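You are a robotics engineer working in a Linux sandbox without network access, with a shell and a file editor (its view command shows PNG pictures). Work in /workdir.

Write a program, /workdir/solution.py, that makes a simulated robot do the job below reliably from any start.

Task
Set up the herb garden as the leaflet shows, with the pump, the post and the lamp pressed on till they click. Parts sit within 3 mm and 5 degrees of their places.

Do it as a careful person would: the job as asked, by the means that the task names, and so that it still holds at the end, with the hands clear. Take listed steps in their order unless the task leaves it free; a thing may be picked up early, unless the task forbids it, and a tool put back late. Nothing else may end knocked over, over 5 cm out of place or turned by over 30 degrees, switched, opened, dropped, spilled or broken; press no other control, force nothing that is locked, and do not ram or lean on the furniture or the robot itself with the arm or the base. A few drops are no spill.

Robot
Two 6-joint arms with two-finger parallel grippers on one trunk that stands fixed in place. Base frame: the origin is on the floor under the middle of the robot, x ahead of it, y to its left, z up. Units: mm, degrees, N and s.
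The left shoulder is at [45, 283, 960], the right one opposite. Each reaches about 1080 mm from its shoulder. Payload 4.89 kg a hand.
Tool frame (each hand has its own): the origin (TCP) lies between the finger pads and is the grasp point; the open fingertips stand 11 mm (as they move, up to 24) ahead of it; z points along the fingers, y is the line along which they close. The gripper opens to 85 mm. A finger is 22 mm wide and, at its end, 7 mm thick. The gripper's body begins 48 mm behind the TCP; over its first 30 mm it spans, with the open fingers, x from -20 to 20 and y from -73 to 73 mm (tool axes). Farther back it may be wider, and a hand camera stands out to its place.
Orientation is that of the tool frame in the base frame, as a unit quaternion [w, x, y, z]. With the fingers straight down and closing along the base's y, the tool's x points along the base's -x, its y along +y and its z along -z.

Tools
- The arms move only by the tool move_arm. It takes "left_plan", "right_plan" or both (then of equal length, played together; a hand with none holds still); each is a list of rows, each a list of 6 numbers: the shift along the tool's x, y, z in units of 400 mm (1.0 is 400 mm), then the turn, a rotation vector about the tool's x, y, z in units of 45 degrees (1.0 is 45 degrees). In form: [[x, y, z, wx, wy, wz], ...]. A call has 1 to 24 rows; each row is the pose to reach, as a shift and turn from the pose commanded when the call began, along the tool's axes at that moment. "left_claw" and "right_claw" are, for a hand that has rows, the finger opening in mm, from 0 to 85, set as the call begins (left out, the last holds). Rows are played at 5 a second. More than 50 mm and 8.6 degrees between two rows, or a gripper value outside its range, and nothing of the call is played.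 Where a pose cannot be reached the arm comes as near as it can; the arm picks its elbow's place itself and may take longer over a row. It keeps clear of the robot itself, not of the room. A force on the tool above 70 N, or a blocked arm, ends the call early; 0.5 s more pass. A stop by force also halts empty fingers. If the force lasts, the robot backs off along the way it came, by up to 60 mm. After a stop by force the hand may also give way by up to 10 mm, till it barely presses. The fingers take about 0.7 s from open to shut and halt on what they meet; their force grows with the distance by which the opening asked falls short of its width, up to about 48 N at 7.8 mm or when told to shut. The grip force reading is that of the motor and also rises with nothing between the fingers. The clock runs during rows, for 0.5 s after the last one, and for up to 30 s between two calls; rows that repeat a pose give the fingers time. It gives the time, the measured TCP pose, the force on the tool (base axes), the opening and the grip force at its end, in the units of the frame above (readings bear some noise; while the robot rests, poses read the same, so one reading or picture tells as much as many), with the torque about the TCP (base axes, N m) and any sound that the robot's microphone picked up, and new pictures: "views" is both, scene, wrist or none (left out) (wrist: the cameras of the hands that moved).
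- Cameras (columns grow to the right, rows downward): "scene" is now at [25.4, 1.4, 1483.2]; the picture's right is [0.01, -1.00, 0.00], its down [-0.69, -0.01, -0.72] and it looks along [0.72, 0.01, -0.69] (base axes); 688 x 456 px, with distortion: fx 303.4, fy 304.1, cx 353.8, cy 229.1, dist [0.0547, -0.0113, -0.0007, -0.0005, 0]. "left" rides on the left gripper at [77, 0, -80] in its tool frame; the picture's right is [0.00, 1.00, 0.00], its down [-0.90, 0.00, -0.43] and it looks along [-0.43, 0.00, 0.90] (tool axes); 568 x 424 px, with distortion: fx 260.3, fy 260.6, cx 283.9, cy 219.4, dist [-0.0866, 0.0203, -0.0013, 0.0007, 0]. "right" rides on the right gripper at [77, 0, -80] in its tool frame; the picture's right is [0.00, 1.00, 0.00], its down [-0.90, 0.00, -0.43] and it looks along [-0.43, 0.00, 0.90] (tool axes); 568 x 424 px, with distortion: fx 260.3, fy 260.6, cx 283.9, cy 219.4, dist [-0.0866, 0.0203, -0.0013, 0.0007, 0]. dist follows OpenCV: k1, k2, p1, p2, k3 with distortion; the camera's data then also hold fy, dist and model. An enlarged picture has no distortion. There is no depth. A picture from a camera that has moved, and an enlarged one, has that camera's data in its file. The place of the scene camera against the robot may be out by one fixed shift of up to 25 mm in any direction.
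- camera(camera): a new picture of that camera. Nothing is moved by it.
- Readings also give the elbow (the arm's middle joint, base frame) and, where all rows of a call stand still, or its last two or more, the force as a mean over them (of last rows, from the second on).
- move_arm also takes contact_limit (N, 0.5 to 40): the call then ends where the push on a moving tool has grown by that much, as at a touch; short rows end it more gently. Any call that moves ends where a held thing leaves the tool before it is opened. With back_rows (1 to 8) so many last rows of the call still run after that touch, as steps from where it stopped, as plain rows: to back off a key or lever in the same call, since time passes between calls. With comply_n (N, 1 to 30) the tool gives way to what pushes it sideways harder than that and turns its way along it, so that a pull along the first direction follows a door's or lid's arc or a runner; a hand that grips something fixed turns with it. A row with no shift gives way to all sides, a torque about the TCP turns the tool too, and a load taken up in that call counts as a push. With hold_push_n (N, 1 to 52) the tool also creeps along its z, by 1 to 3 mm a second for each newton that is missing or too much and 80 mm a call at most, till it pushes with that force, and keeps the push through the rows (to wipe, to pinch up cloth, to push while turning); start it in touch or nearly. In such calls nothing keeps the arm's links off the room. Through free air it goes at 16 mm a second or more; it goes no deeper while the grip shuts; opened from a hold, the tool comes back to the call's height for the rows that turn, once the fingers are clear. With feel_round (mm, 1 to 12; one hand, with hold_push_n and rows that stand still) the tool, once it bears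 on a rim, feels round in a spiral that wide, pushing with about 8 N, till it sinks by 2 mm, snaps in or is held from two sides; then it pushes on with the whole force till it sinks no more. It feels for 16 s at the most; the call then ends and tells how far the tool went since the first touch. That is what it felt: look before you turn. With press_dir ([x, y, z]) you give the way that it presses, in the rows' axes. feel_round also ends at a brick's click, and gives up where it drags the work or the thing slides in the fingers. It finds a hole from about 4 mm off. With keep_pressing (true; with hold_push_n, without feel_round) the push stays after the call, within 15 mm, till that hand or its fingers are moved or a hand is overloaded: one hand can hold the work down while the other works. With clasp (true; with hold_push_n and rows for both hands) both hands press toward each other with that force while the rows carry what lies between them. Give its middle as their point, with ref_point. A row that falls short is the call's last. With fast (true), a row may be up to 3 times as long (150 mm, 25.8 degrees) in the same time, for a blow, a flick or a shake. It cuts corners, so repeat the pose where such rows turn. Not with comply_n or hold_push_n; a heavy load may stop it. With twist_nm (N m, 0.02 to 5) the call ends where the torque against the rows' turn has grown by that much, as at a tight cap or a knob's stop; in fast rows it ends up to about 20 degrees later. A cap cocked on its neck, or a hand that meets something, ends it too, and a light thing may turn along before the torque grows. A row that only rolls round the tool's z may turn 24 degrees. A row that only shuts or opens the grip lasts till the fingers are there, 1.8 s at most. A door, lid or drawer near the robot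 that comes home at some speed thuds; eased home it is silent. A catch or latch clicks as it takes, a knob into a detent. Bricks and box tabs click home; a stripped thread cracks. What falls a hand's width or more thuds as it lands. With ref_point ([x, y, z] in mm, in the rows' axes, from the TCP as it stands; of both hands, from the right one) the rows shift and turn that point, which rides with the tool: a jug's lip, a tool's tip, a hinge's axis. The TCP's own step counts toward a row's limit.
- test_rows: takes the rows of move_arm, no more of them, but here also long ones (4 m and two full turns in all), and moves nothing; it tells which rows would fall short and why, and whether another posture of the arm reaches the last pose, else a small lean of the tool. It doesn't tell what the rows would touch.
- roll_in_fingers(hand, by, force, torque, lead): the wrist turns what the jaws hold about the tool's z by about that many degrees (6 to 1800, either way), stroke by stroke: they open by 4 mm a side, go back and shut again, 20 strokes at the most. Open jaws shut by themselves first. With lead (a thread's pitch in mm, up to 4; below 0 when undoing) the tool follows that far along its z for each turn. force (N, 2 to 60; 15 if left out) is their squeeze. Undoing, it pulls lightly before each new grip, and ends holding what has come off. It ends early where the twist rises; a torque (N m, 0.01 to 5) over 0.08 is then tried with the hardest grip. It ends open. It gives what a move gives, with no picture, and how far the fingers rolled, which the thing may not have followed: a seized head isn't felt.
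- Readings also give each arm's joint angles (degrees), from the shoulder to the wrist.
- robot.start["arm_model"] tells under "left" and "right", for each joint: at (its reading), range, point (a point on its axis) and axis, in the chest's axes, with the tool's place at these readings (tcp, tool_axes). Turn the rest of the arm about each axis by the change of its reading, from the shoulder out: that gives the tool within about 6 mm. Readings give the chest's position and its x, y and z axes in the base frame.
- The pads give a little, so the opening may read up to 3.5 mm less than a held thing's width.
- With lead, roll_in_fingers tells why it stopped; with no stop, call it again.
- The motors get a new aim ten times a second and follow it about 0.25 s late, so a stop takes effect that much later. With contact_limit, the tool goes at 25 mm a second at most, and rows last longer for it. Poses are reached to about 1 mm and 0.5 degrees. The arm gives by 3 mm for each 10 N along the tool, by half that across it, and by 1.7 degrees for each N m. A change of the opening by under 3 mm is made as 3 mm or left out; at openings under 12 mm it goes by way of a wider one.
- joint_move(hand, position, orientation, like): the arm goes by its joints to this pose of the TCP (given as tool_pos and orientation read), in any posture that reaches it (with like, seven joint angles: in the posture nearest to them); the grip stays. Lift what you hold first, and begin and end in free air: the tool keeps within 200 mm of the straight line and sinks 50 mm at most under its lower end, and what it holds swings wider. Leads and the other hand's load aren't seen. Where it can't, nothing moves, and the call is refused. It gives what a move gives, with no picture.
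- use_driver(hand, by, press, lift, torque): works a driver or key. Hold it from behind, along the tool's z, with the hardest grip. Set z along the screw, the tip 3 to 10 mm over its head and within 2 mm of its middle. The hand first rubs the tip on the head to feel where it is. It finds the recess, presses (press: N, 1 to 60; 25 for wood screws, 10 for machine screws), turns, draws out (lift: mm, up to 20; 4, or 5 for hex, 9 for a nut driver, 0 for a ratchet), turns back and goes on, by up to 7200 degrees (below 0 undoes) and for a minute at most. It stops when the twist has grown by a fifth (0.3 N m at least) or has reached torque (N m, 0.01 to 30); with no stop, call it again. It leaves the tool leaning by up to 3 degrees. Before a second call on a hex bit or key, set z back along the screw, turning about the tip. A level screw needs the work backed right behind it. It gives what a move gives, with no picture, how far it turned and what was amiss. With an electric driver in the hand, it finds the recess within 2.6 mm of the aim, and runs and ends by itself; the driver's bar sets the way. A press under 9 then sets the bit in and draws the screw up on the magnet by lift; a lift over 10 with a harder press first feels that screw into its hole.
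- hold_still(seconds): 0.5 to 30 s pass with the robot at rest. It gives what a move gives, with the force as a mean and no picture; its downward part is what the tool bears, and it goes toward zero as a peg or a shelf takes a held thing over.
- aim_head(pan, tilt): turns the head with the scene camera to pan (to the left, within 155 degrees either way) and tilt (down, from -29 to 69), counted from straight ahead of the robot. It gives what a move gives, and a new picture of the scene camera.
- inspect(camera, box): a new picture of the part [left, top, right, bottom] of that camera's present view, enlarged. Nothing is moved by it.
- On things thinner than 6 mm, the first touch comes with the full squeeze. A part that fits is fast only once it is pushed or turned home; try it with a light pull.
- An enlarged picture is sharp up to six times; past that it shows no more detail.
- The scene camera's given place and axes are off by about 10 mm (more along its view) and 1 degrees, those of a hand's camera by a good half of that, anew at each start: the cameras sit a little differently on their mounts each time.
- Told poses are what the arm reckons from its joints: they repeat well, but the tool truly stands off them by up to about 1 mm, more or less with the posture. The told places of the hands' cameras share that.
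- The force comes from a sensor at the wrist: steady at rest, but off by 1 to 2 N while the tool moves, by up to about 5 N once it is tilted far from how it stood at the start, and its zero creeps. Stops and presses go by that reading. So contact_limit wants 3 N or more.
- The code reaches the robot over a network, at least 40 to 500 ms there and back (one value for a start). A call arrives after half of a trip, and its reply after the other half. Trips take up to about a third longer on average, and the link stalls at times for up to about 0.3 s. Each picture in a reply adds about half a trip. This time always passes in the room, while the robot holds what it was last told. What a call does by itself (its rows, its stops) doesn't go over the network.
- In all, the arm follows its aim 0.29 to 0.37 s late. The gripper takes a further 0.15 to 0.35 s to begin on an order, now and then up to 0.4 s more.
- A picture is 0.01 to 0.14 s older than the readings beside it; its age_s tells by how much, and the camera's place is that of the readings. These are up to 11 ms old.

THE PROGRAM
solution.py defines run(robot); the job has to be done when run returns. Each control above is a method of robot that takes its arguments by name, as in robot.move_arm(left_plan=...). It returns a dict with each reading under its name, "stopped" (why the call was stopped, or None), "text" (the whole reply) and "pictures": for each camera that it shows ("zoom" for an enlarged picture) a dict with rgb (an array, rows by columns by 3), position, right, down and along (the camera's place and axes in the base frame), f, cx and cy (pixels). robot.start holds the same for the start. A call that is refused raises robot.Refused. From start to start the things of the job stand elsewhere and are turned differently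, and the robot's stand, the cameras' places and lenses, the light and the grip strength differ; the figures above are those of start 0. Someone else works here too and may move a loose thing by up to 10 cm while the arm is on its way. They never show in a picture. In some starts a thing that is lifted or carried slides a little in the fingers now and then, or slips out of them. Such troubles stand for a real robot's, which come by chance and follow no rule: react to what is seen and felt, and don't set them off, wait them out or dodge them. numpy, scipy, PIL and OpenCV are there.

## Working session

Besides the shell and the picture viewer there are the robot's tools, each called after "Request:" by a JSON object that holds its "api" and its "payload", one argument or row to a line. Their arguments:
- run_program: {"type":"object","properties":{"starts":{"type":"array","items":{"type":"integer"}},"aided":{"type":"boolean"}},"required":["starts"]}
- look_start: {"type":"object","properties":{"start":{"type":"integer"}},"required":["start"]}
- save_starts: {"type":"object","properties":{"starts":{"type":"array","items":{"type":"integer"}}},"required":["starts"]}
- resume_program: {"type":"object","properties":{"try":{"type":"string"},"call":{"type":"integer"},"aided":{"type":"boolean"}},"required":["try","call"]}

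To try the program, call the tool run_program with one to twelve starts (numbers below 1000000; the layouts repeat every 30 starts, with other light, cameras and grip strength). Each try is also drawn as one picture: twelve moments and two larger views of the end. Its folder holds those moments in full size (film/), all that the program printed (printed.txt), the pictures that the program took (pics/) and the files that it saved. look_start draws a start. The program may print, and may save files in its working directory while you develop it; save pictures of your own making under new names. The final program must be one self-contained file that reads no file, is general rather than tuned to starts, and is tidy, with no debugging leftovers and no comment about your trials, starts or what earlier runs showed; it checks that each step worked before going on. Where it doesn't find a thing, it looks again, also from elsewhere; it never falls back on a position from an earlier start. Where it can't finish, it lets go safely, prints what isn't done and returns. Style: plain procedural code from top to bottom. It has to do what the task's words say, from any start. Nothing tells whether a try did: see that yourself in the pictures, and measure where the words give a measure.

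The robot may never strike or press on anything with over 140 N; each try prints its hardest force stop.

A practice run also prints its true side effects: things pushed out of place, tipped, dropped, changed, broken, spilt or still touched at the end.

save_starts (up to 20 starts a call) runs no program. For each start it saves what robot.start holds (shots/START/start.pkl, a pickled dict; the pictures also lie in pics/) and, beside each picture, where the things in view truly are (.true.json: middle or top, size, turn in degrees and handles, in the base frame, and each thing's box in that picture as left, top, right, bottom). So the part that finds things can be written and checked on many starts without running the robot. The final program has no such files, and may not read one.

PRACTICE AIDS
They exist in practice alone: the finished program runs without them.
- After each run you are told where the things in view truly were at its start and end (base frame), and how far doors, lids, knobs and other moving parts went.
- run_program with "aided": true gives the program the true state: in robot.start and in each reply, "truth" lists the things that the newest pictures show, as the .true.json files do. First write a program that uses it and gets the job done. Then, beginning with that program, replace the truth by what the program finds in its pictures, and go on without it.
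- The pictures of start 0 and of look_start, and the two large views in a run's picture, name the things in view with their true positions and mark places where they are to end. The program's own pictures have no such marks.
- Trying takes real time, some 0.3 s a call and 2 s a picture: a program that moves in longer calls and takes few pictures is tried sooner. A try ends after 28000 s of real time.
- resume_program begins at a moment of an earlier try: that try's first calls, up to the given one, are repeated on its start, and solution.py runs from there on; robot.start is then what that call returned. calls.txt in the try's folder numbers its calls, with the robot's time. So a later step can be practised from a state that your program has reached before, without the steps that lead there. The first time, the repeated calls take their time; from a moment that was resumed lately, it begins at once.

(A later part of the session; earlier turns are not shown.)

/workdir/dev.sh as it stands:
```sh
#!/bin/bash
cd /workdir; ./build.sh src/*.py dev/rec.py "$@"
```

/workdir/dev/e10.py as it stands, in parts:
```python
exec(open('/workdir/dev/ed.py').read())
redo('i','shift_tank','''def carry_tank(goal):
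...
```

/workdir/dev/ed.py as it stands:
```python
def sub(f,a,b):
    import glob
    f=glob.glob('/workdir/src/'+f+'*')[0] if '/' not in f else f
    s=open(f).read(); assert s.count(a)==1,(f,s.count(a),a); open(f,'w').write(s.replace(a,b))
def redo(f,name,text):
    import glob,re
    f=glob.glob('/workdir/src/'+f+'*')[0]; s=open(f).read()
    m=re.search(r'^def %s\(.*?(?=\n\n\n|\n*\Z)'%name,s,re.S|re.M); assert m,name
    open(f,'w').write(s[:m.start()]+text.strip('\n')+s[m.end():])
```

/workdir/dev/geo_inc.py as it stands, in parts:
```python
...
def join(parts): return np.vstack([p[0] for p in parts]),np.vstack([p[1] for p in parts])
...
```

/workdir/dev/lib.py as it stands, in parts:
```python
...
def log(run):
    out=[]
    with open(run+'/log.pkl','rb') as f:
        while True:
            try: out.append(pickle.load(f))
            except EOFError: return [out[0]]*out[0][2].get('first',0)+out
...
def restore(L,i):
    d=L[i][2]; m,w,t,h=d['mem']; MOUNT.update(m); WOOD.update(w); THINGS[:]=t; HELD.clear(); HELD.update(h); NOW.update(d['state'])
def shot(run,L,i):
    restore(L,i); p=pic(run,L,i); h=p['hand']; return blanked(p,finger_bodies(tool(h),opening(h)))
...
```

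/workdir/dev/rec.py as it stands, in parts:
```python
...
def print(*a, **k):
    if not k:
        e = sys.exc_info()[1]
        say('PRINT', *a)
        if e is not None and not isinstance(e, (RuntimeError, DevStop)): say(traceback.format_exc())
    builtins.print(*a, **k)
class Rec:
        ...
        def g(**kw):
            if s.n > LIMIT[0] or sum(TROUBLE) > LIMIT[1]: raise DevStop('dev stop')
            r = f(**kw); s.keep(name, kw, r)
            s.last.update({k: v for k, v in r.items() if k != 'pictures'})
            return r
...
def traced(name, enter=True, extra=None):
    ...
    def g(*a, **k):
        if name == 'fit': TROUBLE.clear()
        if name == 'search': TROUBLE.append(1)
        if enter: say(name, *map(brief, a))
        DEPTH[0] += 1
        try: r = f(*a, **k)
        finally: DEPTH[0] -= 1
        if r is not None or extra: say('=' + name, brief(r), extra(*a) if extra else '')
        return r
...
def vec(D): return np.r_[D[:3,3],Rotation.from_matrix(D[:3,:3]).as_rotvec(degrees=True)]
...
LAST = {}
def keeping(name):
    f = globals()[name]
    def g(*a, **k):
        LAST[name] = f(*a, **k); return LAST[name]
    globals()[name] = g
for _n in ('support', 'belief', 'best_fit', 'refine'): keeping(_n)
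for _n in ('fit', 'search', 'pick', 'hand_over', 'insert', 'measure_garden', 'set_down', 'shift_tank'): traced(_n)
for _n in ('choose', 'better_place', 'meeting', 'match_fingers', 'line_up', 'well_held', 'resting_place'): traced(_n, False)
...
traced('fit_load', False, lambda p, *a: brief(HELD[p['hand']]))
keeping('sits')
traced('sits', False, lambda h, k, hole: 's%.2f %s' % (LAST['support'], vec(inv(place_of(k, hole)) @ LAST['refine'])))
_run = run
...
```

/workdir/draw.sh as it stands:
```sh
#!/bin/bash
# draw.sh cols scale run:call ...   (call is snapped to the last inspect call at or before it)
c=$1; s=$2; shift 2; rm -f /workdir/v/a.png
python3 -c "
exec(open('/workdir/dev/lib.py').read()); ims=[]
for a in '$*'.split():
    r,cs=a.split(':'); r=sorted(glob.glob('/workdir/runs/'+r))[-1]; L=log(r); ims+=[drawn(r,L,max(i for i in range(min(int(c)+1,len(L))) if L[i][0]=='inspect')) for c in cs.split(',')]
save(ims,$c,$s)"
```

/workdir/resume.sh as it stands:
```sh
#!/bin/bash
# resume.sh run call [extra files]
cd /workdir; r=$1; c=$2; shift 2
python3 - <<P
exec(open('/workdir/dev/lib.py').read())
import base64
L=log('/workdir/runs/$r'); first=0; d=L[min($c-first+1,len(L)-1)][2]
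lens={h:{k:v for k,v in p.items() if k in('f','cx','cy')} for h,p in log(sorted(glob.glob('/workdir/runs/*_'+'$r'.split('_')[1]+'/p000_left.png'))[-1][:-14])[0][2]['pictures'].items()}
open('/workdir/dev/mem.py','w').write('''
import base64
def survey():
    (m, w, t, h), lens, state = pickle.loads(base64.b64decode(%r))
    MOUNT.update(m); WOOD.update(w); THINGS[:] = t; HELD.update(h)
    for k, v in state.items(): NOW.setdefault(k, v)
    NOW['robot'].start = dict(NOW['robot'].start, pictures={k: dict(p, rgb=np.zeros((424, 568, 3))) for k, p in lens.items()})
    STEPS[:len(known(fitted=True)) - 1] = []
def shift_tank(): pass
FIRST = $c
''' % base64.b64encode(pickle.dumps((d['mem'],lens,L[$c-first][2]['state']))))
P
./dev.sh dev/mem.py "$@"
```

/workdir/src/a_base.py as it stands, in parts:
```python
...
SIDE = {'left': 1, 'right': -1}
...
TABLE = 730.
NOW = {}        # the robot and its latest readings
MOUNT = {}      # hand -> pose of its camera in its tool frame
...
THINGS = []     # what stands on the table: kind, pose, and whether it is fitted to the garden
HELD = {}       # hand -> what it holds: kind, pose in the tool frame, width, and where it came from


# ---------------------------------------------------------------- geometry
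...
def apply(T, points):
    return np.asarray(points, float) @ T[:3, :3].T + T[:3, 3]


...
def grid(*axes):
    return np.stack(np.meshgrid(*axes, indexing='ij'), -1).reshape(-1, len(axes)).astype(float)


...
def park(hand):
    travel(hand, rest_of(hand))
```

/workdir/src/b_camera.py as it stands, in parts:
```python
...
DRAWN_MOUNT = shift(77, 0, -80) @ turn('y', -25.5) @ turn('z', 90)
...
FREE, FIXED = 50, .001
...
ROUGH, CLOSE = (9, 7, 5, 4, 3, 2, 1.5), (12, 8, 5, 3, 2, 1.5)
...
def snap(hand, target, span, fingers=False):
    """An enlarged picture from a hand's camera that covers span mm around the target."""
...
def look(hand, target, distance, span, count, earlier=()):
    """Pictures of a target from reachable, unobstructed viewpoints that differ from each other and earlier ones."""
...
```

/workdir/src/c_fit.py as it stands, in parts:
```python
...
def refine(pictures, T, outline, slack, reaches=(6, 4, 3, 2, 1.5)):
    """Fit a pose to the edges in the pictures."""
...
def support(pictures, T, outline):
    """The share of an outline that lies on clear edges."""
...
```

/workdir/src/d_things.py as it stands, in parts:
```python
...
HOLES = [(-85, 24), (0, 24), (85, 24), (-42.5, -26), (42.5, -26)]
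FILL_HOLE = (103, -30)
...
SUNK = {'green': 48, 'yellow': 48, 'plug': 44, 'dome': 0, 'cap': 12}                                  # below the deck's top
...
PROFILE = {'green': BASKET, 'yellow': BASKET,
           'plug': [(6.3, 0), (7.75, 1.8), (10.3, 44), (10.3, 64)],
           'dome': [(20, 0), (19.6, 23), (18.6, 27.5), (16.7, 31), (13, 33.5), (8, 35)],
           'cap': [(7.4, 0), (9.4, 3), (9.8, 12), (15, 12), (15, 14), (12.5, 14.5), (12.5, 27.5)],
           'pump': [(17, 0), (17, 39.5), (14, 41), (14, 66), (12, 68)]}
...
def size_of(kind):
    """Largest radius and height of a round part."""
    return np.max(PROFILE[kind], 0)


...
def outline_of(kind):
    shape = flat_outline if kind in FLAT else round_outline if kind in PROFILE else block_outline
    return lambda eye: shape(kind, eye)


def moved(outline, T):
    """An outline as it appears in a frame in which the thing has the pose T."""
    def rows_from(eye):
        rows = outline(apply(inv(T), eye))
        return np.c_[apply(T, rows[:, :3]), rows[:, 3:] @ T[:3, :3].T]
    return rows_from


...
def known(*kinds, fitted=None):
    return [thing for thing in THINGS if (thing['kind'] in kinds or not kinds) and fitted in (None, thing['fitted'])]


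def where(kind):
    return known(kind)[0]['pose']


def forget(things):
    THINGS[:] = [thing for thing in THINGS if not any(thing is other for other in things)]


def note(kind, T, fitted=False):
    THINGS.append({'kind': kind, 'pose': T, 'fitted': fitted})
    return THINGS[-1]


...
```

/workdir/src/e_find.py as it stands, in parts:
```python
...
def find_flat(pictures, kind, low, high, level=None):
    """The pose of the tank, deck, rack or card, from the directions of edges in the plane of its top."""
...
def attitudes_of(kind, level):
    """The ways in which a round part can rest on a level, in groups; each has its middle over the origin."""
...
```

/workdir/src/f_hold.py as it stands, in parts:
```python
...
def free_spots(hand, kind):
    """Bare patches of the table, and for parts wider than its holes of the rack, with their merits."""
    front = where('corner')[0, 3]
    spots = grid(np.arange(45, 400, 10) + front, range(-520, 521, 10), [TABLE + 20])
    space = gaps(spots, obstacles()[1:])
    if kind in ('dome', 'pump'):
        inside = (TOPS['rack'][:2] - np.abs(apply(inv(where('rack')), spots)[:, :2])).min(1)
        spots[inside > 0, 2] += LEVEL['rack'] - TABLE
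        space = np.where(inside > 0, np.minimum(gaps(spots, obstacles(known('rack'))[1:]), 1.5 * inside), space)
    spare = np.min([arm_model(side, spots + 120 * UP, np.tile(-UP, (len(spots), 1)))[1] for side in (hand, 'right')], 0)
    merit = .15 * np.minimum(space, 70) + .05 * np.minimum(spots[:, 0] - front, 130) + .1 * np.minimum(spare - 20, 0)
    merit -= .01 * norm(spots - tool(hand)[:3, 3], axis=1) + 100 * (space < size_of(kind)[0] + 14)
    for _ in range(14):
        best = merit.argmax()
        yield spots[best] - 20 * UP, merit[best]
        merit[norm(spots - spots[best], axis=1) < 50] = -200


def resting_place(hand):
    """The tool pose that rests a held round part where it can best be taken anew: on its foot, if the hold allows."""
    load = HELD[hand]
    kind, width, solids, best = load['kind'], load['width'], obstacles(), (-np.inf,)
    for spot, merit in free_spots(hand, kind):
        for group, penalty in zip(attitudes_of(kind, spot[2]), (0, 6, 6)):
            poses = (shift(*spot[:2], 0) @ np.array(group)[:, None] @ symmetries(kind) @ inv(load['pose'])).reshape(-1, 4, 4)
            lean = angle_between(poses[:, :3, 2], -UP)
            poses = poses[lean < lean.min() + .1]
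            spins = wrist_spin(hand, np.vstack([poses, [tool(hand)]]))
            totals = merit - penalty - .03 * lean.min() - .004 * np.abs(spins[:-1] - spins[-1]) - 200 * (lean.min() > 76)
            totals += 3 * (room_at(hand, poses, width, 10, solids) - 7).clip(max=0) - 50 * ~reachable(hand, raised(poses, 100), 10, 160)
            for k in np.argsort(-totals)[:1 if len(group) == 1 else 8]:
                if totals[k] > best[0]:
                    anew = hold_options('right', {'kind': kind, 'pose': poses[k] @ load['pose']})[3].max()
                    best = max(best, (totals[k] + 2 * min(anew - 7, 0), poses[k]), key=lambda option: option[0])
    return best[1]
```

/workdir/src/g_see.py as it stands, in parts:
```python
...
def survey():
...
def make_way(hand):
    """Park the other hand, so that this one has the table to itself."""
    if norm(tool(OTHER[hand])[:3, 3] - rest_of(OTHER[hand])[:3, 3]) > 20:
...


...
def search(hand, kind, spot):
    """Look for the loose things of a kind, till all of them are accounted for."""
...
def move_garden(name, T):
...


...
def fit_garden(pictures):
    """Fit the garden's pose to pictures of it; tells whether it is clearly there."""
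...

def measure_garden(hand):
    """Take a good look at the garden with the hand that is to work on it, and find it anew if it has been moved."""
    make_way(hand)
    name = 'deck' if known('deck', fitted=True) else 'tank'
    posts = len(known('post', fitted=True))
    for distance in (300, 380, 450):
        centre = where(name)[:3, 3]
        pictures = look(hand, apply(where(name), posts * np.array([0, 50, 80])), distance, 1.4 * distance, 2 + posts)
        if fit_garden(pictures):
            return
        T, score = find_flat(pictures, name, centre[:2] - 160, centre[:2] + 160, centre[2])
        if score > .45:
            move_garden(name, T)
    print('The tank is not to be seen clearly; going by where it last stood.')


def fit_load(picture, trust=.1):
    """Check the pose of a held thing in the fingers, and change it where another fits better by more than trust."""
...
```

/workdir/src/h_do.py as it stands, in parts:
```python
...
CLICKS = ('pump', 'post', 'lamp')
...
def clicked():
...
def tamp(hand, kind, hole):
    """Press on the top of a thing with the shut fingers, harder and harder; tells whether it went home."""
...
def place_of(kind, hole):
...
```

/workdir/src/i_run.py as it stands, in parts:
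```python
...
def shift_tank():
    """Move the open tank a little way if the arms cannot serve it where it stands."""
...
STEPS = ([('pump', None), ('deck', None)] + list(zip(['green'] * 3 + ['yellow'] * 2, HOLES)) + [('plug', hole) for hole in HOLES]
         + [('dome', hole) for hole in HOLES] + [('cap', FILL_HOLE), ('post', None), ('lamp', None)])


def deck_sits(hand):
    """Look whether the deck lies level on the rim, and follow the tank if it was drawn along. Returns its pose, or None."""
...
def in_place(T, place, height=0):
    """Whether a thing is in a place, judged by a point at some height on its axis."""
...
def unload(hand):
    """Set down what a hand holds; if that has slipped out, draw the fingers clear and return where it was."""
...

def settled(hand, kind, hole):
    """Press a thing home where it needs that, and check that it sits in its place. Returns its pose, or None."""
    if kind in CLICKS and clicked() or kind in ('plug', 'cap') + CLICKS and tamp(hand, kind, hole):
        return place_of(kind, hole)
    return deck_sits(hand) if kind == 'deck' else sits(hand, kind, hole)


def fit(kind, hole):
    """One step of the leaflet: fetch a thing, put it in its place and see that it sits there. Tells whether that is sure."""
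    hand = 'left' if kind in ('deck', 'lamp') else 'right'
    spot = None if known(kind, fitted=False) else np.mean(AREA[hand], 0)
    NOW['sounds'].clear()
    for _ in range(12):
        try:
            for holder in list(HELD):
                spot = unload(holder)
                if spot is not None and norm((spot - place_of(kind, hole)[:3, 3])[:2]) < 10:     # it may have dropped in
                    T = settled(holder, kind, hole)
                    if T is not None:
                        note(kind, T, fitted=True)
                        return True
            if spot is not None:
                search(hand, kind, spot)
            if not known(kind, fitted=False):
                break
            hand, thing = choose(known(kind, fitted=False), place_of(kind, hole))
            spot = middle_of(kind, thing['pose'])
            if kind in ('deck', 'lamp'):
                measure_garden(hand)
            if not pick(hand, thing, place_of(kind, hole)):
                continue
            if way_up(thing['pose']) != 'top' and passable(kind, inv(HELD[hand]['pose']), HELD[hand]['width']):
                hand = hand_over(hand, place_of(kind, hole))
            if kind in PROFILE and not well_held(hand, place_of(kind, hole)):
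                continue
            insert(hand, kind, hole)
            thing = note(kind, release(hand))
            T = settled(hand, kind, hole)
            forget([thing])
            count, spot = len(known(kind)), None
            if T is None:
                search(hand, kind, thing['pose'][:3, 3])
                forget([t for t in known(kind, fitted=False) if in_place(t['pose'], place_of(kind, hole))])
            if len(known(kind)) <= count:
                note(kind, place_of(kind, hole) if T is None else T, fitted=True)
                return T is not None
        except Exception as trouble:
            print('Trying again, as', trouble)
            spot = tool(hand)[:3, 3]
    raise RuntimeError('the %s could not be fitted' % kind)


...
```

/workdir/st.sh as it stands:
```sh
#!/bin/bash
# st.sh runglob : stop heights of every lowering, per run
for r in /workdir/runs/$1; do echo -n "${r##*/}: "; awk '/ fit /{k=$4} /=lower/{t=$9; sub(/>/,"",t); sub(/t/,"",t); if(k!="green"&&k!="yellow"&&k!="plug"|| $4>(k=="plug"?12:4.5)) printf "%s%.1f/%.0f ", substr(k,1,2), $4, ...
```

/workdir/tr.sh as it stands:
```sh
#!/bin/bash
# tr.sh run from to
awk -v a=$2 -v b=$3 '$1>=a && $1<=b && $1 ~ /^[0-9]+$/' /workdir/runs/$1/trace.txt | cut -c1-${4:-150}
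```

```bash
cd /workdir; export OMP_NUM_THREADS=1; cat > /tmp/e.py <<'E'
exec(open('/workdir/dev/ed.py').read())
sub('a',"""HELD = {}       # hand -> what it holds: kind, pose in the tool frame, width, and where it came from
""","""HELD = {}       # hand -> what it holds: kind, pose in the tool frame, width, and where it came from
DONE = {}       # step -> whether its thing was seen or heard to sit right
""")
redo('g','measure_garden','''
def measure_garden(hand):
    """Take a good look at the garden, and find it anew if it has been moved. Returns the pictures."""
    make_way(hand)
    name = 'deck' if known('deck', fitted=True) else 'tank'
    posts = len(known('post', fitted=True))
    for distance in (300, 380, 450):
        centre = where(name)[:3, 3]
        pictures = look(hand, apply(where(name), posts * np.array([0, 50, 80])), distance, 1.4 * distance, 2 + posts)
        if fit_garden(pictures):
            return pictures
        T, score = find_flat(pictures, name, centre[:2] - 160, centre[:2] + 160, centre[2])
        if score > .45:
            move_garden(name, T)
    print('The tank is not to be seen clearly; going by where it last stood.')
    return pictures
''')
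redo('i','sits','''
def shows(pictures, kind, hole):
    """Whether pictures show a thing in its place."""
    lowest = {'plug': 54, 'post': 36}.get(kind, SUNK.get(kind, -999))

    def outline(eye):
        rows = outline_of(kind)(eye)
        return rows[rows[:, 2] >= lowest - .1]

    place = place_of(kind, hole)
    T = refine(pictures, place, outline, (1, 1, 1, .5, .5, FIXED if kind in PROFILE else 1), CLOSE[1:])
    return support(pictures, T, outline) > .45 and in_place(T, place, SHOWN.get(kind, 0))


def sits(hand, kind, hole):
    """Look whether a thing that has been let go sits in its place."""
    target = apply(place_of(kind, hole), (0, 0, SHOWN.get(kind, 0)))
    if kind in SUNK and shows([snap(hand, target, 200)], kind, hole):
        return True
    pictures = look(hand, target, 260, 340, 2)
    fit_garden(pictures)
    return shows(pictures, kind, hole)
''')
sub('i',"""('cap', FILL_HOLE), ('post', None), ('lamp', None)])
""","""('cap', FILL_HOLE), ('post', None), ('lamp', None)])
REVIEWED = [('plug', HOLES[0]), ('dome', HOLES[0]), ('post', None), ('lamp', None)]     # steps that begin with a look at all the holes
SHOWN = dict(SUNK, plug=54, post=170)       # the height on a fitted thing by which it is looked at
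""")
redo('i','settled','''
def settled(hand, kind, hole):
    """Press a thing home where it needs that, and check that it sits in its place. Returns its pose, or None."""
    if kind == 'deck':
        return deck_sits(hand)
    home = kind in CLICKS and clicked() or kind in ('plug', 'cap') + CLICKS and tamp(hand, kind, hole)
    return place_of(kind, hole) if home or sits(hand, kind, hole) else None


def astray(hand, kind, hole, count):
    """Search for a thing that does not show in its place; tells whether more than count of its kind are elsewhere."""
    search(hand, kind, place_of(kind, hole)[:3, 3])
    forget([thing for thing in known(kind, fitted=False) if in_place(thing['pose'], place_of(kind, hole))])
    return len(known(kind)) > count


def tick_off(kind, hole, T):
    """Note a step as done; as doubtful, if there is no pose at which its thing is known to sit."""
    note(kind, place_of(kind, hole) if T is None else T, fitted=True)
    DONE[kind, hole] = T is not None


def review():
    """Tell whether the uppermost part in each hole is still there; one that has been moved has to be fitted again."""
    pictures, count = measure_garden('right'), len(DONE)
    uppermost = {hole: kind for kind, hole in STEPS if hole and (kind, hole) in DONE}
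    gone = [(kind, hole) for hole, kind in uppermost.items() if not (shows(pictures, kind, hole) or sits('right', kind, hole))]
    for kind, hole in gone:
        forget([thing for thing in known(kind, fitted=True) if in_place(thing['pose'], place_of(kind, hole))])
        del DONE[kind, hole]
    for kind, hole in gone:
        if not astray('right', kind, hole, len(known(kind, fitted=True))):
            tick_off(kind, hole, None)
    return len(DONE) == count
''')
sub('i',"""see that it sits there. Tells whether that is sure.\"\"\"""","""see that it sits there.\"\"\"""")
sub('i',"""                    if T is not None:
                        note(kind, T, fitted=True)
                        return True
""","""                    if T is not None:
                        return tick_off(kind, hole, T)
""")
sub('i',"""            count, spot = len(known(kind)), None
            if T is None:
                search(hand, kind, thing['pose'][:3, 3])
                forget([t for t in known(kind, fitted=False) if in_place(t['pose'], place_of(kind, hole))])
            if len(known(kind)) <= count:
                note(kind, place_of(kind, hole) if T is None else T, fitted=True)
                return T is not None
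""","""            if T is not None or not astray(hand, kind, hole, len(known(kind))):
                return tick_off(kind, hole, T)
            spot = None
""")
redo('i','run','''
def assemble():
    """Take the steps in their order."""
    for _ in range(2 * len(STEPS)):
        kind, hole = next(step for step in STEPS if step not in DONE)
        if kind in ('pump', 'deck'):
            shift_tank()
        if (kind, hole) not in REVIEWED or review():
            fit(kind, hole)
        if len(DONE) == len(STEPS):
            return
    raise RuntimeError('parts keep leaving their places')


def run(robot):
    NOW.update(robot.start, robot=robot, sounds=[], missed=[])
    MOUNT.update(left=DRAWN_MOUNT, right=DRAWN_MOUNT)
    try:
        survey()
        assemble()
    except Exception as trouble:
        print('Stopped, as %s. Not fitted: %s.' % (trouble, ', '.join(step[0] for step in STEPS if step not in DONE)))
    for hand in SIDE:
        try:
            if hand in HELD:
                unload(hand)
            park(hand)
        except Exception as trouble:
            print('The %s hand stays where it is, as %s.' % (hand, trouble))
    if not all(DONE.values()):
        print('Put in, but not seen to sit right: %s.' % ', '.join(step[0] for step in DONE if not DONE[step]))
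    elif len(DONE) == len(STEPS):
        print('The herb garden is set up.')
''')
sub('f',"""    front = where('corner')[0, 3]
    spots = grid(np.arange(45, 400, 10) + front, range(-520, 521, 10), [TABLE + 20])
""","""    corner = where('corner')[:2, 3]
    spots = grid(np.arange(45, 400, 10) + corner[0], np.arange(45 + corner[1], 521, 10), [TABLE + 20])
""")
sub('f',""".05 * np.minimum(spots[:, 0] - front, 130)""",""".05 * np.minimum((spots[:, :2] - corner).min(1), 130)""")
sub('f',"""100 * (space < size_of(kind)[0] + 14)""","""100 * (space < max(size_of(kind) * (1, .5)) + 14)""")
sub('f',"""zip(attitudes_of(kind, spot[2]), (0, 6, 6)):""","""zip(attitudes_of(kind, spot[2]), (0, 6, 6 if spot[2] == TABLE else 100)):""")
sub('/workdir/dev/rec.py',"""keeping('sits')
traced('sits', False, lambda h, k, hole: 's%.2f %s' % (LAST['support'], vec(inv(place_of(k, hole)) @ LAST['refine'])))""",
"""traced('shows', False, lambda p, k, hole: '%s n%d s%.2f %s' % (k, len(p), LAST['support'], vec(inv(place_of(k, hole)) @ LAST['refine'])))
traced('sits', False); traced('review'); traced('astray')
traced('tick_off', False, lambda k, hole, T: 'fit %s %s' % (k, T is not None))""")
sub('/workdir/resume.sh',"STEPS[:len(known(fitted=True)) - 1] = []","DONE.update(dict.fromkeys(STEPS[:len(known(fitted=True)) - 1], True))")
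E
python3 /tmp/e.py; sed -i 's/=sits None/=sits False/' st.sh; sed -i "s/if name == 'fit': TROUBLE.clear()/if name in ('fit', 'review'): TROUBLE.clear()/" dev/rec.py; ./dev.sh; cat > dev/s2.py <<'E'
exec(open('/workdir/dev/lib.py').read())
import re
for run in sorted(glob.glob('/workdir/runs/033*')):
    tx=open(run+'/trace.txt').read()
    m=re.search(r'fit lamp None\n(?:.*\n)*? *(\d+) +\d+ +measure_garden left\n *(\d+) ',tx)
    if not m: continue
    L=log(run); a,b=int(m[1]),int(m[2])
    P=[shot(run,L,i) for i in range(a,b) if L[i][0]=='inspect']
    restore(L,b)
    print(run[-12:],[shows(P,'dome',h) for h in HOLES],shows(P,'cap',FILL_HOLE),shows(P,'post',None))
run='/workdir/runs/033_start142'; L=log(run)
tx=open(run+'/trace.txt').read()
for m in re.finditer(r' *(\d+) +\d+ +=resting_place (.*)',tx):
    restore(L,int(m[1])-1); t=time.time(); g=resting_place('right'); print(m[2],'->',g[:3,3],(g@HELD['right']['pose'])[:3,2:],time.time()-t)
E
python3 dev/s2.py 2>&1 | sed 's/np\.//g'
```

```text
033_start125 [True_, True_, True_, True_, True_] True True
033_start126 [True_, True_, True_, True_, True_] True True
033_start127 [True_, False_, False_, True_, True_] True True
033_start128 [True_, True_, True_, True_, True_] True True
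033_start130 [True_, True_, True_, True_, True_] True True
033_start133 [True_, True_, True_, True_, True_] True True
033_start134 [True_, True_, True_, True_, True_] True True
033_start136 [True_, True_, True_, True_, True_] True True
033_start139 [True_, True_, True_, True_, True_] True True
033_start147 [True_, True_, True_, True_, True_] True True
<837.5 -447.4 780.2 y-135.0 t168.1>  -> [ 841.32 -143.89  762.02] [[  0.26 826.2 ]
 [ -0.97 -87.16]
 [  0.   747.  ]] 2.939793348312378
```

```bash
cd /workdir; ./resume.sh 033_start127 354; tail -3 dev/mem.py | cut -c1-150
```

```text
    DONE.update(dict.fromkeys(STEPS[:len(known(fitted=True)) - 1], True))
def shift_tank(): pass
FIRST = 354
```

Request:
{"api": "resume_program", "payload": {
  "try": "033_start127",
  "call": 354
}}

```text
start 127: the program ran to its end; ended at 1274 s after 195 calls; force stops 0; side effects: none; picture: runs/034_start127/film.png
truly, at the start (base frame, mm): garden tank middle [764.0, 62.0, 777.0], turned 21.0 degrees; planting deck middle [729.0, 396.0, 756.0], turned -81.0 degrees; green pod basket middle [675.0, -122.0, 764.0], turned -90.0 degrees; peat plug middle [730.0, -122.0, 767.0], turned -90.0 degrees; pod dome middle [792.0, -122.0, 765.0], turned -90.0 degrees; green pod basket middle [607.0, -185.0, 759.0], turned -16.0 degrees; peat plug middle [730.0, -176.0, 767.0], turned -90.0 degrees; pod dome middle [792.0, -176.0, 765.0], turned -90.0 degrees; green pod basket middle [604.0, -248.0, 759.0], turned 66.0 degrees; peat plug middle [730.0, -230.0, 767.0], turned -90.0 degrees; pod dome middle [873.0, -168.0, 765.0], turned 124.0 degrees; yellow pod basket middle [941.0, -143.0, 759.0], turned -161.0 degrees; peat plug middle [730.0, -284.0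, 767.0], turned -90.0 degrees; pod dome middle [603.0, -315.0, 747.0], turned -36.0 degrees; yellow pod basket middle [675.0, -338.0, 764.0], turned -90.0 degrees; peat plug middle [663.0, -387.0, 762.0], turned 99.0 degrees
truly, at the end (base frame, mm): garden tank middle [772.0, 60.0, 777.0], turned 20.0 degrees; planting deck middle [777.0, 47.0, 831.0], turned 20.0 degrees; green pod basket middle [848.0, 100.0, 810.0], turned 108.0 degrees; peat plug middle [747.0, 7.0, 817.0], turned -85.0 degrees; pod dome middle [848.0, 99.0, 846.0], turned 96.0 degrees; green pod basket middle [688.0, 40.0, 810.0], turned 2.0 degrees; peat plug middle [849.0, 99.0, 817.0], turned 95.0 degrees; pod dome middle [768.0, 68.0, 846.0], turned -37.0 degrees; green pod basket middle [768.0, 69.0, 810.0], turned 42.0 degrees; peat plug middle [826.0, 37.0, 817.0], turned 50.0 degrees; pod dome middle [688.0, 39.0, 846.0], turned 142.0 degrees; yellow pod basket middle [746.0, 7.0, 810.0], turned -157.0 degrees; peat plug middle [768.0, 69.0, 817.0], turned -71.0 degrees; pod dome middle [746.0, 7.0, 846.0], turned -16.0 degrees; yellow pod basket middle [826.0, 37.0, 810.0], turned -143.0 degrees; peat plug middle [689.0, 40.0, 817.0], turned 131.0 degrees
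Trying again, as the dome does not go into its place
The herb garden is set up.
cpu 32
```

```bash
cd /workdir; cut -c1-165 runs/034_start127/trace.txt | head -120
```

```text
355  846 review
355  846  measure_garden right
362  860   =fit_garden True <772.9 46.0 823.5 y22.1 t0.2> s0.74
362  860  =measure_garden [pic pic pic] 
362  860  =shows True dome n3 s0.84 [-1.1  0.6 -0.1 -0.  -0.   0. ]
362  860  =shows False dome n3 s0.35 [ 1.   0.1  0.2 -0.   0.  -0. ]
363  860   =shows False dome n1 s0.12 [ 0.3  0.   0.  -0.   0.  -0. ]
367  868   =fit_garden True <772.8 46.1 824.1 y22.0 t0.2> s0.69
367  868   =shows False dome n2 s0.37 [ 1.   0.4  0.2 -0.   0.1  0. ]
367  868  =sits False 
367  868  =shows False dome n3 s0.11 [ 0.1  0.6  0.1 -0.   0.  -0. ]
368  868   =shows False dome n1 s0.10 [-0.1  0.5  0.1 -0.  -0.   0. ]
373  880   =fit_garden True <772.9 46.1 824.5 y22.1 t0.2> s0.70
373  880   =shows False dome n2 s0.21 [ 0.3  0.1  0.1 -0.   0.   0. ]
373  880  =sits False 
373  880  =shows True dome n3 s0.82 [-0.5 -0.4 -0.3  0.  -0.   0. ]
373  880  =shows True dome n3 s0.79 [-0.  -0.  -0.4  0.  -0.   0. ]
373  880  =shows True cap n3 s0.79 [ 0.3  0.3 -0.4 -0.  -0.  -0. ]
373  880  astray right dome [0 24] 3
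373  880   search right dome [763.5  68.  829.5]
380  892    =list_parts None [dome<796.7 82.3 864.2 y180.0 t179.1> dome<703.8 60.0 843.0 y95.7 t57.7>]
380  892  =astray True 
380  892  astray right dome [85 24] 3
380  892   search right dome [842.2 100.  829.6]
387  908    =list_parts None [dome<796.5 82.0 864.5 y-180.0 t179.4> dome<699.0 62.1 836.8 y74.6 t55.1>]
387  908  =astray True 
387  908 =review False 
387  908 fit dome [0 24]
387  908  =choose [left dome<796.5 82.0 864.5 y-180.0 t179.4>] 
387  908  pick left dome<796.5 82.0 864.5 y-180.0 t179.4> <763.5 68.0 829.5 y22.1 t0.2>
393  926   =fit_loose True dome<796.4 82.2 864.0 y-180.0 t179.7> s0.78 b0.84
395  932   =fit_loose True dome<796.4 82.2 864.0 y-180.0 t179.4> s0.78 b0.81
397  937   =clasp True <796.4 81.9 872.6 y90.4 t179.3> F[ 0.2 -0.7  0.6] w38.9 g5
398  939  =pick True 
398  939  hand_over left <763.5 68.0 829.5 y22.1 t0.2>
399  939   =fit_load 0.76 dome<0.3 -0.0 8.6 y-89.6 t0.2>
399  939   =meeting [<645.3 -86.7 999.1 y-131.2 t95.2> <4.7 -0.0 31.5 y-0.0 t168.0> 39.55] 
408  964   =clasp True <662.1 -112.6 999.8 y-154.8 t95.0> F[ 0.9  1.  -0.9] w38.9 g5
410  969  =hand_over right 
410  969  =well_held True 
410  969  insert right dome [0 24]
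413  978    =fit_load 0.87 dome<1.7 0.0 31.6 y-0.3 t168.2>
413  978    =fit_garden True <772.3 45.3 824.9 y22.1 t0.2> s0.64
414  979   =line_up <760.9 62.6 861.1 y-113.2 t168.0> 
415  982   =lower -1.54 <761.1 62.7 859.6 y-113.0 t167.9> F[ 0.  -0.2  0.2] w38.4 g4
416  985  =release <763.1 67.2 828.4 y-112.8 t0.3> <761.2 62.4 914.0 y-113.2 t167.8> F[ 0.  -0.1 -0.9] w49.2 g0
417  985   =shows True dome n1 s0.62 [-0.1 -0.3 -0.5  0.  -0.  -0. ]
417  985  =sits True 
417  985  =tick_off None fit dome True
417  985 fit dome [85 24]
417  985  =choose [left dome<699.0 62.1 836.8 y74.6 t55.1>] 
417  985  pick left dome<699.0 62.1 836.8 y74.6 t55.1> <841.6 99.1 830.0 y22.1 t0.2>
424  998   =fit_loose True dome<703.5 87.6 856.0 y74.3 t123.9> s0.52 b0.68
426 1000   =fit_loose True dome<703.9 86.5 858.9 y74.3 t124.0> s0.54 b0.71
427 1004      ! move_arm stopped=row 3 (left hand): the held thing left the tool;  [array([698.5,  71. , 863.4])] heard=None
429 1008   =clasp False <698.5 70.9 863.6 y87.8 t140.1> F[ 0.  -0.9  0.3] w47.6 g0
431 1011  =pick False 
431 1011  search left dome [701.2  76.3 846.8]
437 1022   =list_parts None [dome<709.8 89.9 850.6 y-109.8 t89.0>]
437 1022  =choose [left dome<709.8 89.9 850.6 y-109.8 t89.0>] 
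437 1022  pick left dome<709.8 89.9 850.6 y-109.8 t89.0> <841.6 99.1 830.0 y22.1 t0.2>
441 1029   =fit_loose True dome<708.7 87.8 848.5 y-97.4 t89.6> s0.40 b0.59
444 1037   =fit_loose True dome<707.3 88.9 849.0 y70.7 t91.4> s0.37 b0.59
446 1042   =clasp True <701.3 78.2 862.6 y77.6 t164.6> F[ 0.1 -0.7  1.3] w38.9 g7
447 1045  =pick True 
447 1045  hand_over left <841.6 99.1 830.0 y22.1 t0.2>
448 1045   =fit_load 0.53 dome<11.4 -0.0 14.3 y-89.9 t89.9>
448 1045   =meeting [<787.4 176.2 983.7 y-87.6 t44.8> <-1.2 4.6 31.5 y-75.0 t168.0> 39.55] 
456 1066   =clasp True <782.7 157.9 1010.7 y-170.0 t141.2> F[-1.2 -0.1  3.6] w43.7 g24
458 1070  =hand_over right 
458 1070  =well_held True 
458 1070  insert right dome [85 24]
462 1083    =fit_load 0.56 dome<-1.8 -0.1 32.9 y-75.2 t167.8>
462 1083    =fit_garden True <773.0 47.0 824.8 y22.0 t0.2> s0.52
463 1084   =line_up <840.3 95.8 862.3 y67.2 t167.6> 
464 1086   =lower 24.80 <840.7 96.9 887.1 y67.5 t167.5> F[-1.6 -0.5  2.6] w43.2 g24
467 1088    =fit_load 0.57 dome<-1.8 -0.1 32.9 y-75.2 t167.8>
467 1088    =fit_garden True <773.8 46.6 825.2 y22.3 t0.2> s0.63
468 1090   =line_up <839.6 96.5 862.7 y52.5 t167.7> 
469 1091   =lower 14.29 <838.7 96.8 877.0 y52.5 t167.6> F[-1.7  0.8  0.7] w43.2 g23
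471 1093   =lower 14.69 <841.0 97.9 877.4 y52.6 t167.7> F[-2.7  0.5  0.7] w43.2 g23
473 1096   =lower 14.19 <840.3 98.0 876.9 y52.6 t167.7> F[-1.3 -1.2  0.7] w43.2 g24
475 1098   =lower 14.09 <838.5 97.8 876.8 y52.1 t167.4> F[ 0.1 -0.5  0.3] w43.2 g24
477 1100   =lower 13.99 <837.0 95.6 876.7 y52.6 t167.7> F[-0.2  0.7  0.2] w43.2 g24
479 1103   =lower 14.49 <839.2 95.3 877.2 y52.6 t167.8> F[-2.3  2.2  0.6] w43.2 g24
481 1105   =lower 13.99 <841.7 94.6 876.7 y52.4 t167.6> F[-2.8  1.8  0.3] w43.2 g23
484 1108    =fit_load 0.51 dome<-4.5 -0.1 33.1 y-75.2 t167.8>
484 1108    =fit_garden True <774.8 45.7 825.3 y21.8 t0.2> s0.59
485 1109   =line_up <842.8 97.0 863.6 y51.9 t167.7> 
486 1111   =lower 13.49 <842.7 97.1 877.1 y51.7 t167.8> F[-0.8 -0.4  0.4] w43.2 g24
488 1113   =lower 14.59 <844.9 98.9 878.2 y52.1 t167.7> F[-3.1 -0.2  0.5] w43.2 g23
490 1116   =lower 14.09 <843.4 100.0 877.7 y51.6 t167.6> F[-0.3 -0.8  0.6] w43.2 g24
492 1118   =lower 14.19 <840.2 98.1 877.8 y52.0 t167.9> F[-0.3 -1.  -0.1] w43.2 g24
494 1120   =lower 13.09 <840.0 95.3 876.7 y52.1 t167.2> F[-0.4 -0.7 -0.3] w43.2 g24
496 1123   =lower 12.89 <841.8 95.1 876.5 y51.5 t167.9> F[-1.5  0.7  0.6] w43.2 g23
498 1126   =lower 15.99 <845.2 95.4 879.6 y52.3 t167.8> F[-1.7 -0.2  0. ] w43.2 g23
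499 1127  PRINT Trying again, as the dome does not go into its place
499 1127  set_down right
499 1127   =resting_place <842.7 -146.2 781.5 y30.2 t167.8> 
502 1138   =release <844.6 -145.6 753.4 y104.7 t0.2> <841.7 -145.9 841.3 y30.4 t167.6> F[-0.5 -0.6 -1.2] w49.9 g0
502 1138  =choose [right dome<845.0 -145.0 748.2 y105.0 t0.0>] 
502 1138  pick right dome<845.0 -145.0 748.2 y105.0 t0.0> <844.4 99.1 830.3 y21.8 t0.2>
504 1144   =fit_loose True dome<847.6 -147.7 748.2 y105.0 t0.0> s0.53 b0.65
506 1149   =clasp True <852.2 -146.6 779.8 y-164.8 t167.9> F[ 0.9  0.3 -0.4] w38.4 g5
507 1151  =pick True 
507 1151  =well_held True 
507 1151  insert right dome [85 24]
510 1160    =fit_load 0.84 dome<-2.1 0.1 31.8 y90.2 t167.9>
510 1160    =fit_garden True <775.6 45.7 825.2 y21.5 t0.2> s0.59
511 1162   =line_up <842.7 95.1 861.8 y51.7 t167.8> 
512 1164   =lower -0.85 <843.2 95.8 861.0 y52.0 t167.7> F[ 0.4 -0.7  1.1] w38.0 g4
513 1167  =release <846.0 99.5 829.4 y-38.3 t0.2> <843.5 94.9 915.2 y51.6 t167.9> F[-0.5 -0.7 -1. ] w49.9 g0
514 1167   =shows True dome n1 s0.76 [ 0.6  0.2 -0.4 -0.   0.1  0. ]
514 1167  =sits True 
514 1167  =tick_off None fit dome True
514 1167 review
514 1167  measure_garden right
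520 1181   =fit_garden True <775.1 44.8 824.2 y21.4 t0.2> s0.73
520 1181  =measure_garden [pic pic pic] 
520 1181  =shows True dome n3 s0.90 [-1.1 -0.2 -0.2  0.  -0.1  0. ]
```

View /workdir/runs/034_start127/film.png

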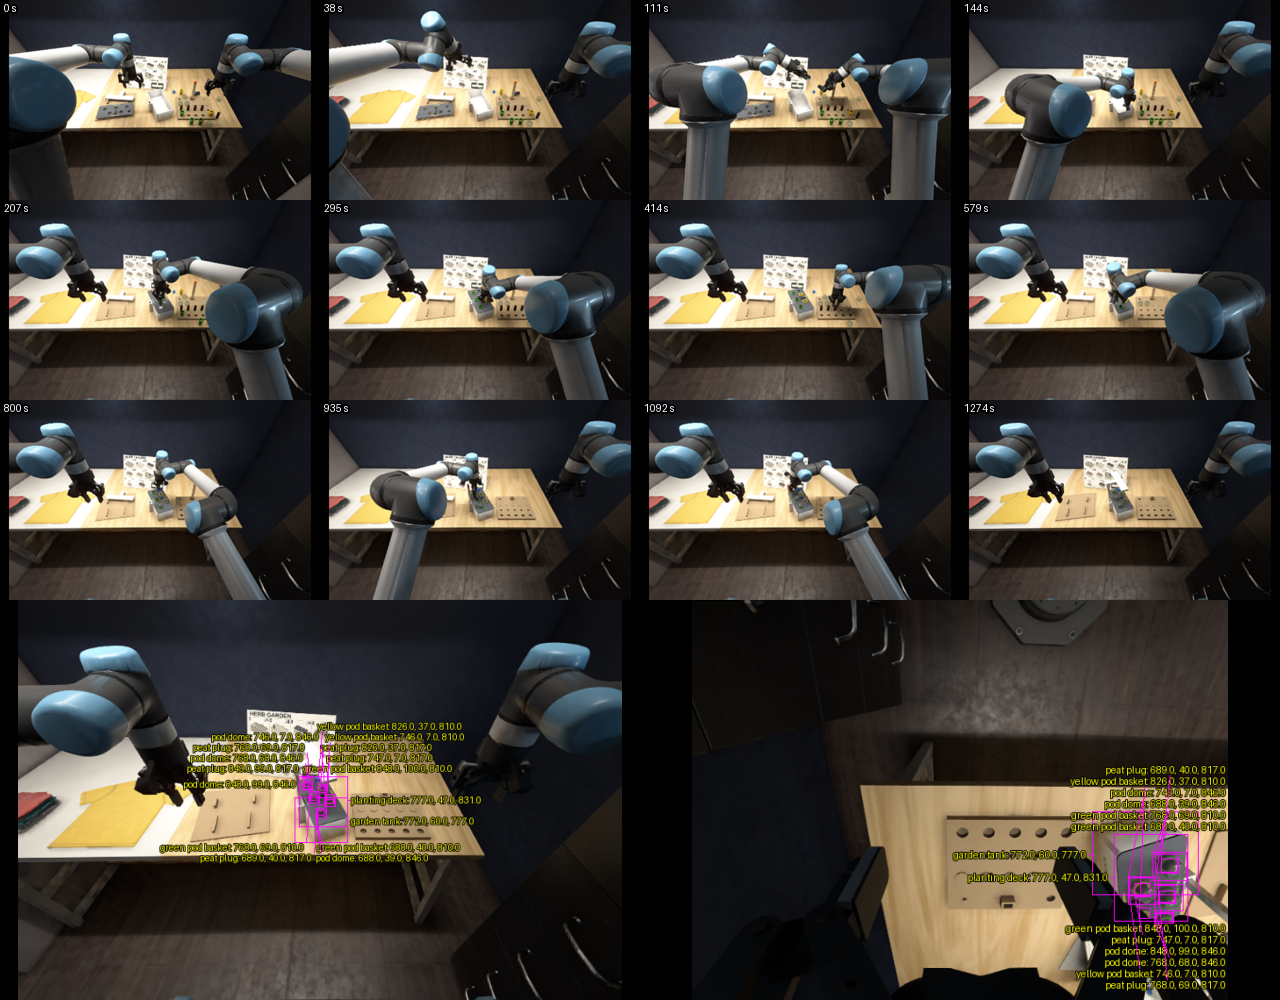

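```bash
cd /workdir; export OMP_NUM_THREADS=1; cat dev/q6.py; python3 dev/q6.py 033_start127 322 347; ./tr.sh 033_start127 318 339 150
```

```text
exec(open('/workdir/dev/lib.py').read())
run=sys.argv[1]; L=log(run)
for i in range(int(sys.argv[2]),int(sys.argv[3])):
    nm,kw,d=L[i]
    if nm!='move_arm': continue
    restore(L,i); NOW.update(L[i-1][2]['state'])
    h='left' if 'left_plan' in kw else 'right'; T=tool(h)
    P=np.array([T@pose(np.array(r[:3])*400,Rotation.from_rotvec(np.array(r[3:])*45,degrees=True).as_matrix()) for r in kw[h+'_plan']])
    sol=[b for t in known('dome',fitted=True) for b in solids_of('dome',t['pose'])]
    B=np.vstack([gripper_balls(opening(h)),load_balls(h)]); c=clearance(h,P,B,sol)
    print(i,h,len(P),'t %.1f'%(d['state']['time']-L[i-1][2]['state']['time']),'min clear %.1f'%c.min(),d.get('heard'),np.array(d['state'][h+'_tool_pos']))
    if c.min()<40 and h in HELD:
        for p,k in zip(P,c): print('    ',(p@HELD[h]['pose'])[:3,3].round(),'%.0f'%k,'tilt %.0f'%angle_between((p@HELD[h]['pose'])[:3,2],UP))
318  754   =fit_loose True cap<965.4 -78.8 729.5 y0.0 t0.1> s0.73 b0.78
320  760   =clasp True <952.2 -82.3 770.3 y-165.4 t143.9> F[-1.2 -1.8  3.1] w23.9 g25
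321  762  =pick True 
321  762  =well_held False 
321  762  set_down right
321  762   =resting_place <848.1 -51.8 770.8 y-120.4 t144.0> 
324  774   =release <854.6 -40.1 729.8 y44.9 t0.5> <847.8 -51.7 825.6 y-120.4 t144.3> F[-1.  -0.8  0.1] w35.2 g0
324  774  =choose [right cap<855.0 -40.0 730.0 y45.0 t0.0>] 
324  774  pick right cap<855.0 -40.0 730.0 y45.0 t0.0> <878.7 56.9 817.1 y22.3 t0.1>
326  777   =fit_loose True cap<855.6 -39.5 729.8 y45.0 t0.1> s0.75 b0.82
328  783   =clasp True <854.4 -44.1 770.7 y-104.8 t167.8> F[-0.3 -0.7 -0.3] w24.8 g25
329  785  =pick True 
329  785  =well_held True 
329  785  insert right cap [103 -30]
331  789    =fit_load 0.82 cap<4.1 0.1 40.9 y-149.2 t167.7>
331  789    =fit_garden True <771.8 45.1 823.9 y22.4 t0.2> s0.68
332  790   =line_up <874.7 53.8 857.8 y-142.3 t167.6> 
333  792   =lower 6.85 <874.5 53.9 864.6 y-142.6 t167.7> F[-0.5 -0.7 -1.2] w24.8 g25
334  795  =release <878.3 56.6 823.7 y7.2 t0.1> <874.6 54.0 920.7 y-142.6 t167.7> F[-0.7 -0.1 -0.5] w34.7 g0
337  802   =press None <880.7 58.8 869.5 y-142.4 t167.4> F[-2.4 -1.8 18.3] w0.0 g33
338  804   =press None <880.8 58.8 869.7 y-142.6 t167.7> F[ 0.2 -0.5  4.2] w0.0 g33
339  806  =tamp True <881.0 58.9 913.1 y-142.6 t167.7> F[-0.3 -0.2 -0.8] w0.0 g34
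339  806 =fit True 
339  806 fit post None
339  806  =choose [right post<860.4 -230.3 735.5 y-90.0 t0.0>] 
339  806  pick right post<860.4 -230.3 735.5 y-90.0 t0.0> <741.2 119.1 789.9 y22.4 t0.2>Traceback (most recent call last):
  File "/workdir/dev/q6.py", line 2, in <module>
    run=sys.argv[1]; L=log(run)
                       ~~~^^^^^
  File "<string>", line 9, in log
FileNotFoundError: [Errno 2] No such file or directory: '033_start127/log.pkl'
```

```bash
cd /workdir; export OMP_NUM_THREADS=1; python3 dev/q6.py runs/033_start127 310 347 | cut -c1-120; ./draw.sh 3 0.6 033_start127:313,315,317,325,330,340
```

```text
311 left 3 t 1.7 min clear 18.2 None [815.7  36.8 876. ]
     [822.  38. 858.] 19 tilt 0
     [821.  38. 845.] 18 tilt 0
     [821.  38. 845.] 18 tilt 0
312 left 8 t 2.3 min clear 14.1 None [816.9  36.9 859.4]
     [821.  38. 843.] 18 tilt 0
     [821.  38. 840.] 18 tilt 0
     [821.  38. 837.] 17 tilt 0
     [821.  38. 835.] 17 tilt 0
     [821.  38. 832.] 17 tilt 0
     [821.  38. 830.] 16 tilt 0
     [821.  38. 827.] 14 tilt 0
     [821.  38. 827.] 14 tilt 0
313 left 10 t 3.1 min clear 15.6 None [816.5  36.8 912.6]
315 left 14 t 3.8 min clear 40.7 None [ 490.   339.6 1090.2]
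316 right 23 t 5.4 min clear 79.6 None [954.3 -82.6 825.6]
318 right 13 t 3.8 min clear 69.1 None [952.3 -82.4 770.3]
319 right 3 t 1.7 min clear 69.6 None [952.2 -82.3 770.3]
320 right 7 t 2.1 min clear 70.0 None [952.  -82.6 799.6]
321 right 13 t 4.5 min clear 40.2 None [848.7 -52.  816.1]
322 right 19 t 4.3 min clear 40.7 None [847.6 -51.5 770.7]
323 right 10 t 3.1 min clear 39.1 None [847.8 -51.7 825.6]
324 right 9 t 2.8 min clear 40.6 None [853.5 -45.  826.1]
326 right 13 t 3.8 min clear 20.6 None [854.5 -44.  770.6]
327 right 3 t 2.3 min clear 20.9 None [854.4 -44.1 770.7]
328 right 7 t 2.2 min clear 21.4 None [854.6 -44.3 801. ]
     [856. -40. 735.] 21 tilt 0
     [856. -40. 740.] 23 tilt 0
     [856. -40. 745.] 25 tilt 0
     [856. -40. 750.] 27 tilt 0
     [856. -40. 755.] 30 tilt 0
     [856. -40. 760.] 32 tilt 0
     [856. -40. 760.] 32 tilt 0
329 right 14 t 3.6 min clear 20.3 None [875.2  54.4 897.3]
     [856. -40. 792.] 43 tilt 0
     [856. -40. 824.] 46 tilt 0
     [856. -40. 855.] 47 tilt 0
     [856. -40. 887.] 56 tilt 0
     [856. -40. 887.] 56 tilt 0
     [860. -23. 887.] 46 tilt 0
     [863.  -7. 887.] 37 tilt 1
     [867.   9. 887.] 32 tilt 1
     [871.  25. 887.] 30 tilt 0
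     [875.  41. 887.] 32 tilt 0
     [879.  57. 887.] 34 tilt 0
     [879.  57. 887.] 34 tilt 0
     [879.  57. 857.] 20 tilt 0
     [879.  57. 857.] 20 tilt 0
331 right 2 t 1.7 min clear 11.1 None [874.5  54.1 872.7]
     [878.  57. 833.] 11 tilt 0
     [878.  57. 833.] 11 tilt 0
332 right 8 t 1.8 min clear 7.4 None [874.5  53.9 864.6]
     [878.  57. 829.] 11 tilt 0
     [878.  57. 827.] 11 tilt 0
     [878.  57. 825.] 11 tilt 0
     [878.  57. 822.] 11 tilt 0
     [878.  57. 820.] 11 tilt 0
     [878.  57. 817.] 9 tilt 0
     [878.  57. 815.] 7 tilt 0
     [878.  57. 815.] 7 tilt 0
333 right 10 t 3.1 min clear 10.9 None [874.6  54.  920.7]
334 right 6 t 2.0 min clear 14.3 None [881.6  58.5 893.8]
335 right 16 t 2.9 min clear 20.0 None [881.1  59.  877. ]
336 right 7 t 2.1 min clear 23.6 None [880.7  58.8 869.5]
337 right 7 t 2.1 min clear 23.3 None [880.8  58.8 869.7]
338 right 6 t 1.9 min clear 23.9 None [881.   58.9 913.1]
339 right 9 t 2.7 min clear 46.8 None [ 861.7 -233.3  991.5]
341 right 13 t 3.8 min clear 231.1 None [ 860.1 -234.5  937.4]
342 right 3 t 1.9 min clear 231.6 None [ 860.1 -234.5  937.6]
343 right 10 t 2.7 min clear 233.4 None [ 859.7 -234.3  987.4]
344 right 20 t 4.8 min clear 50.4 None [ 730.9  152.  1055.9]
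```

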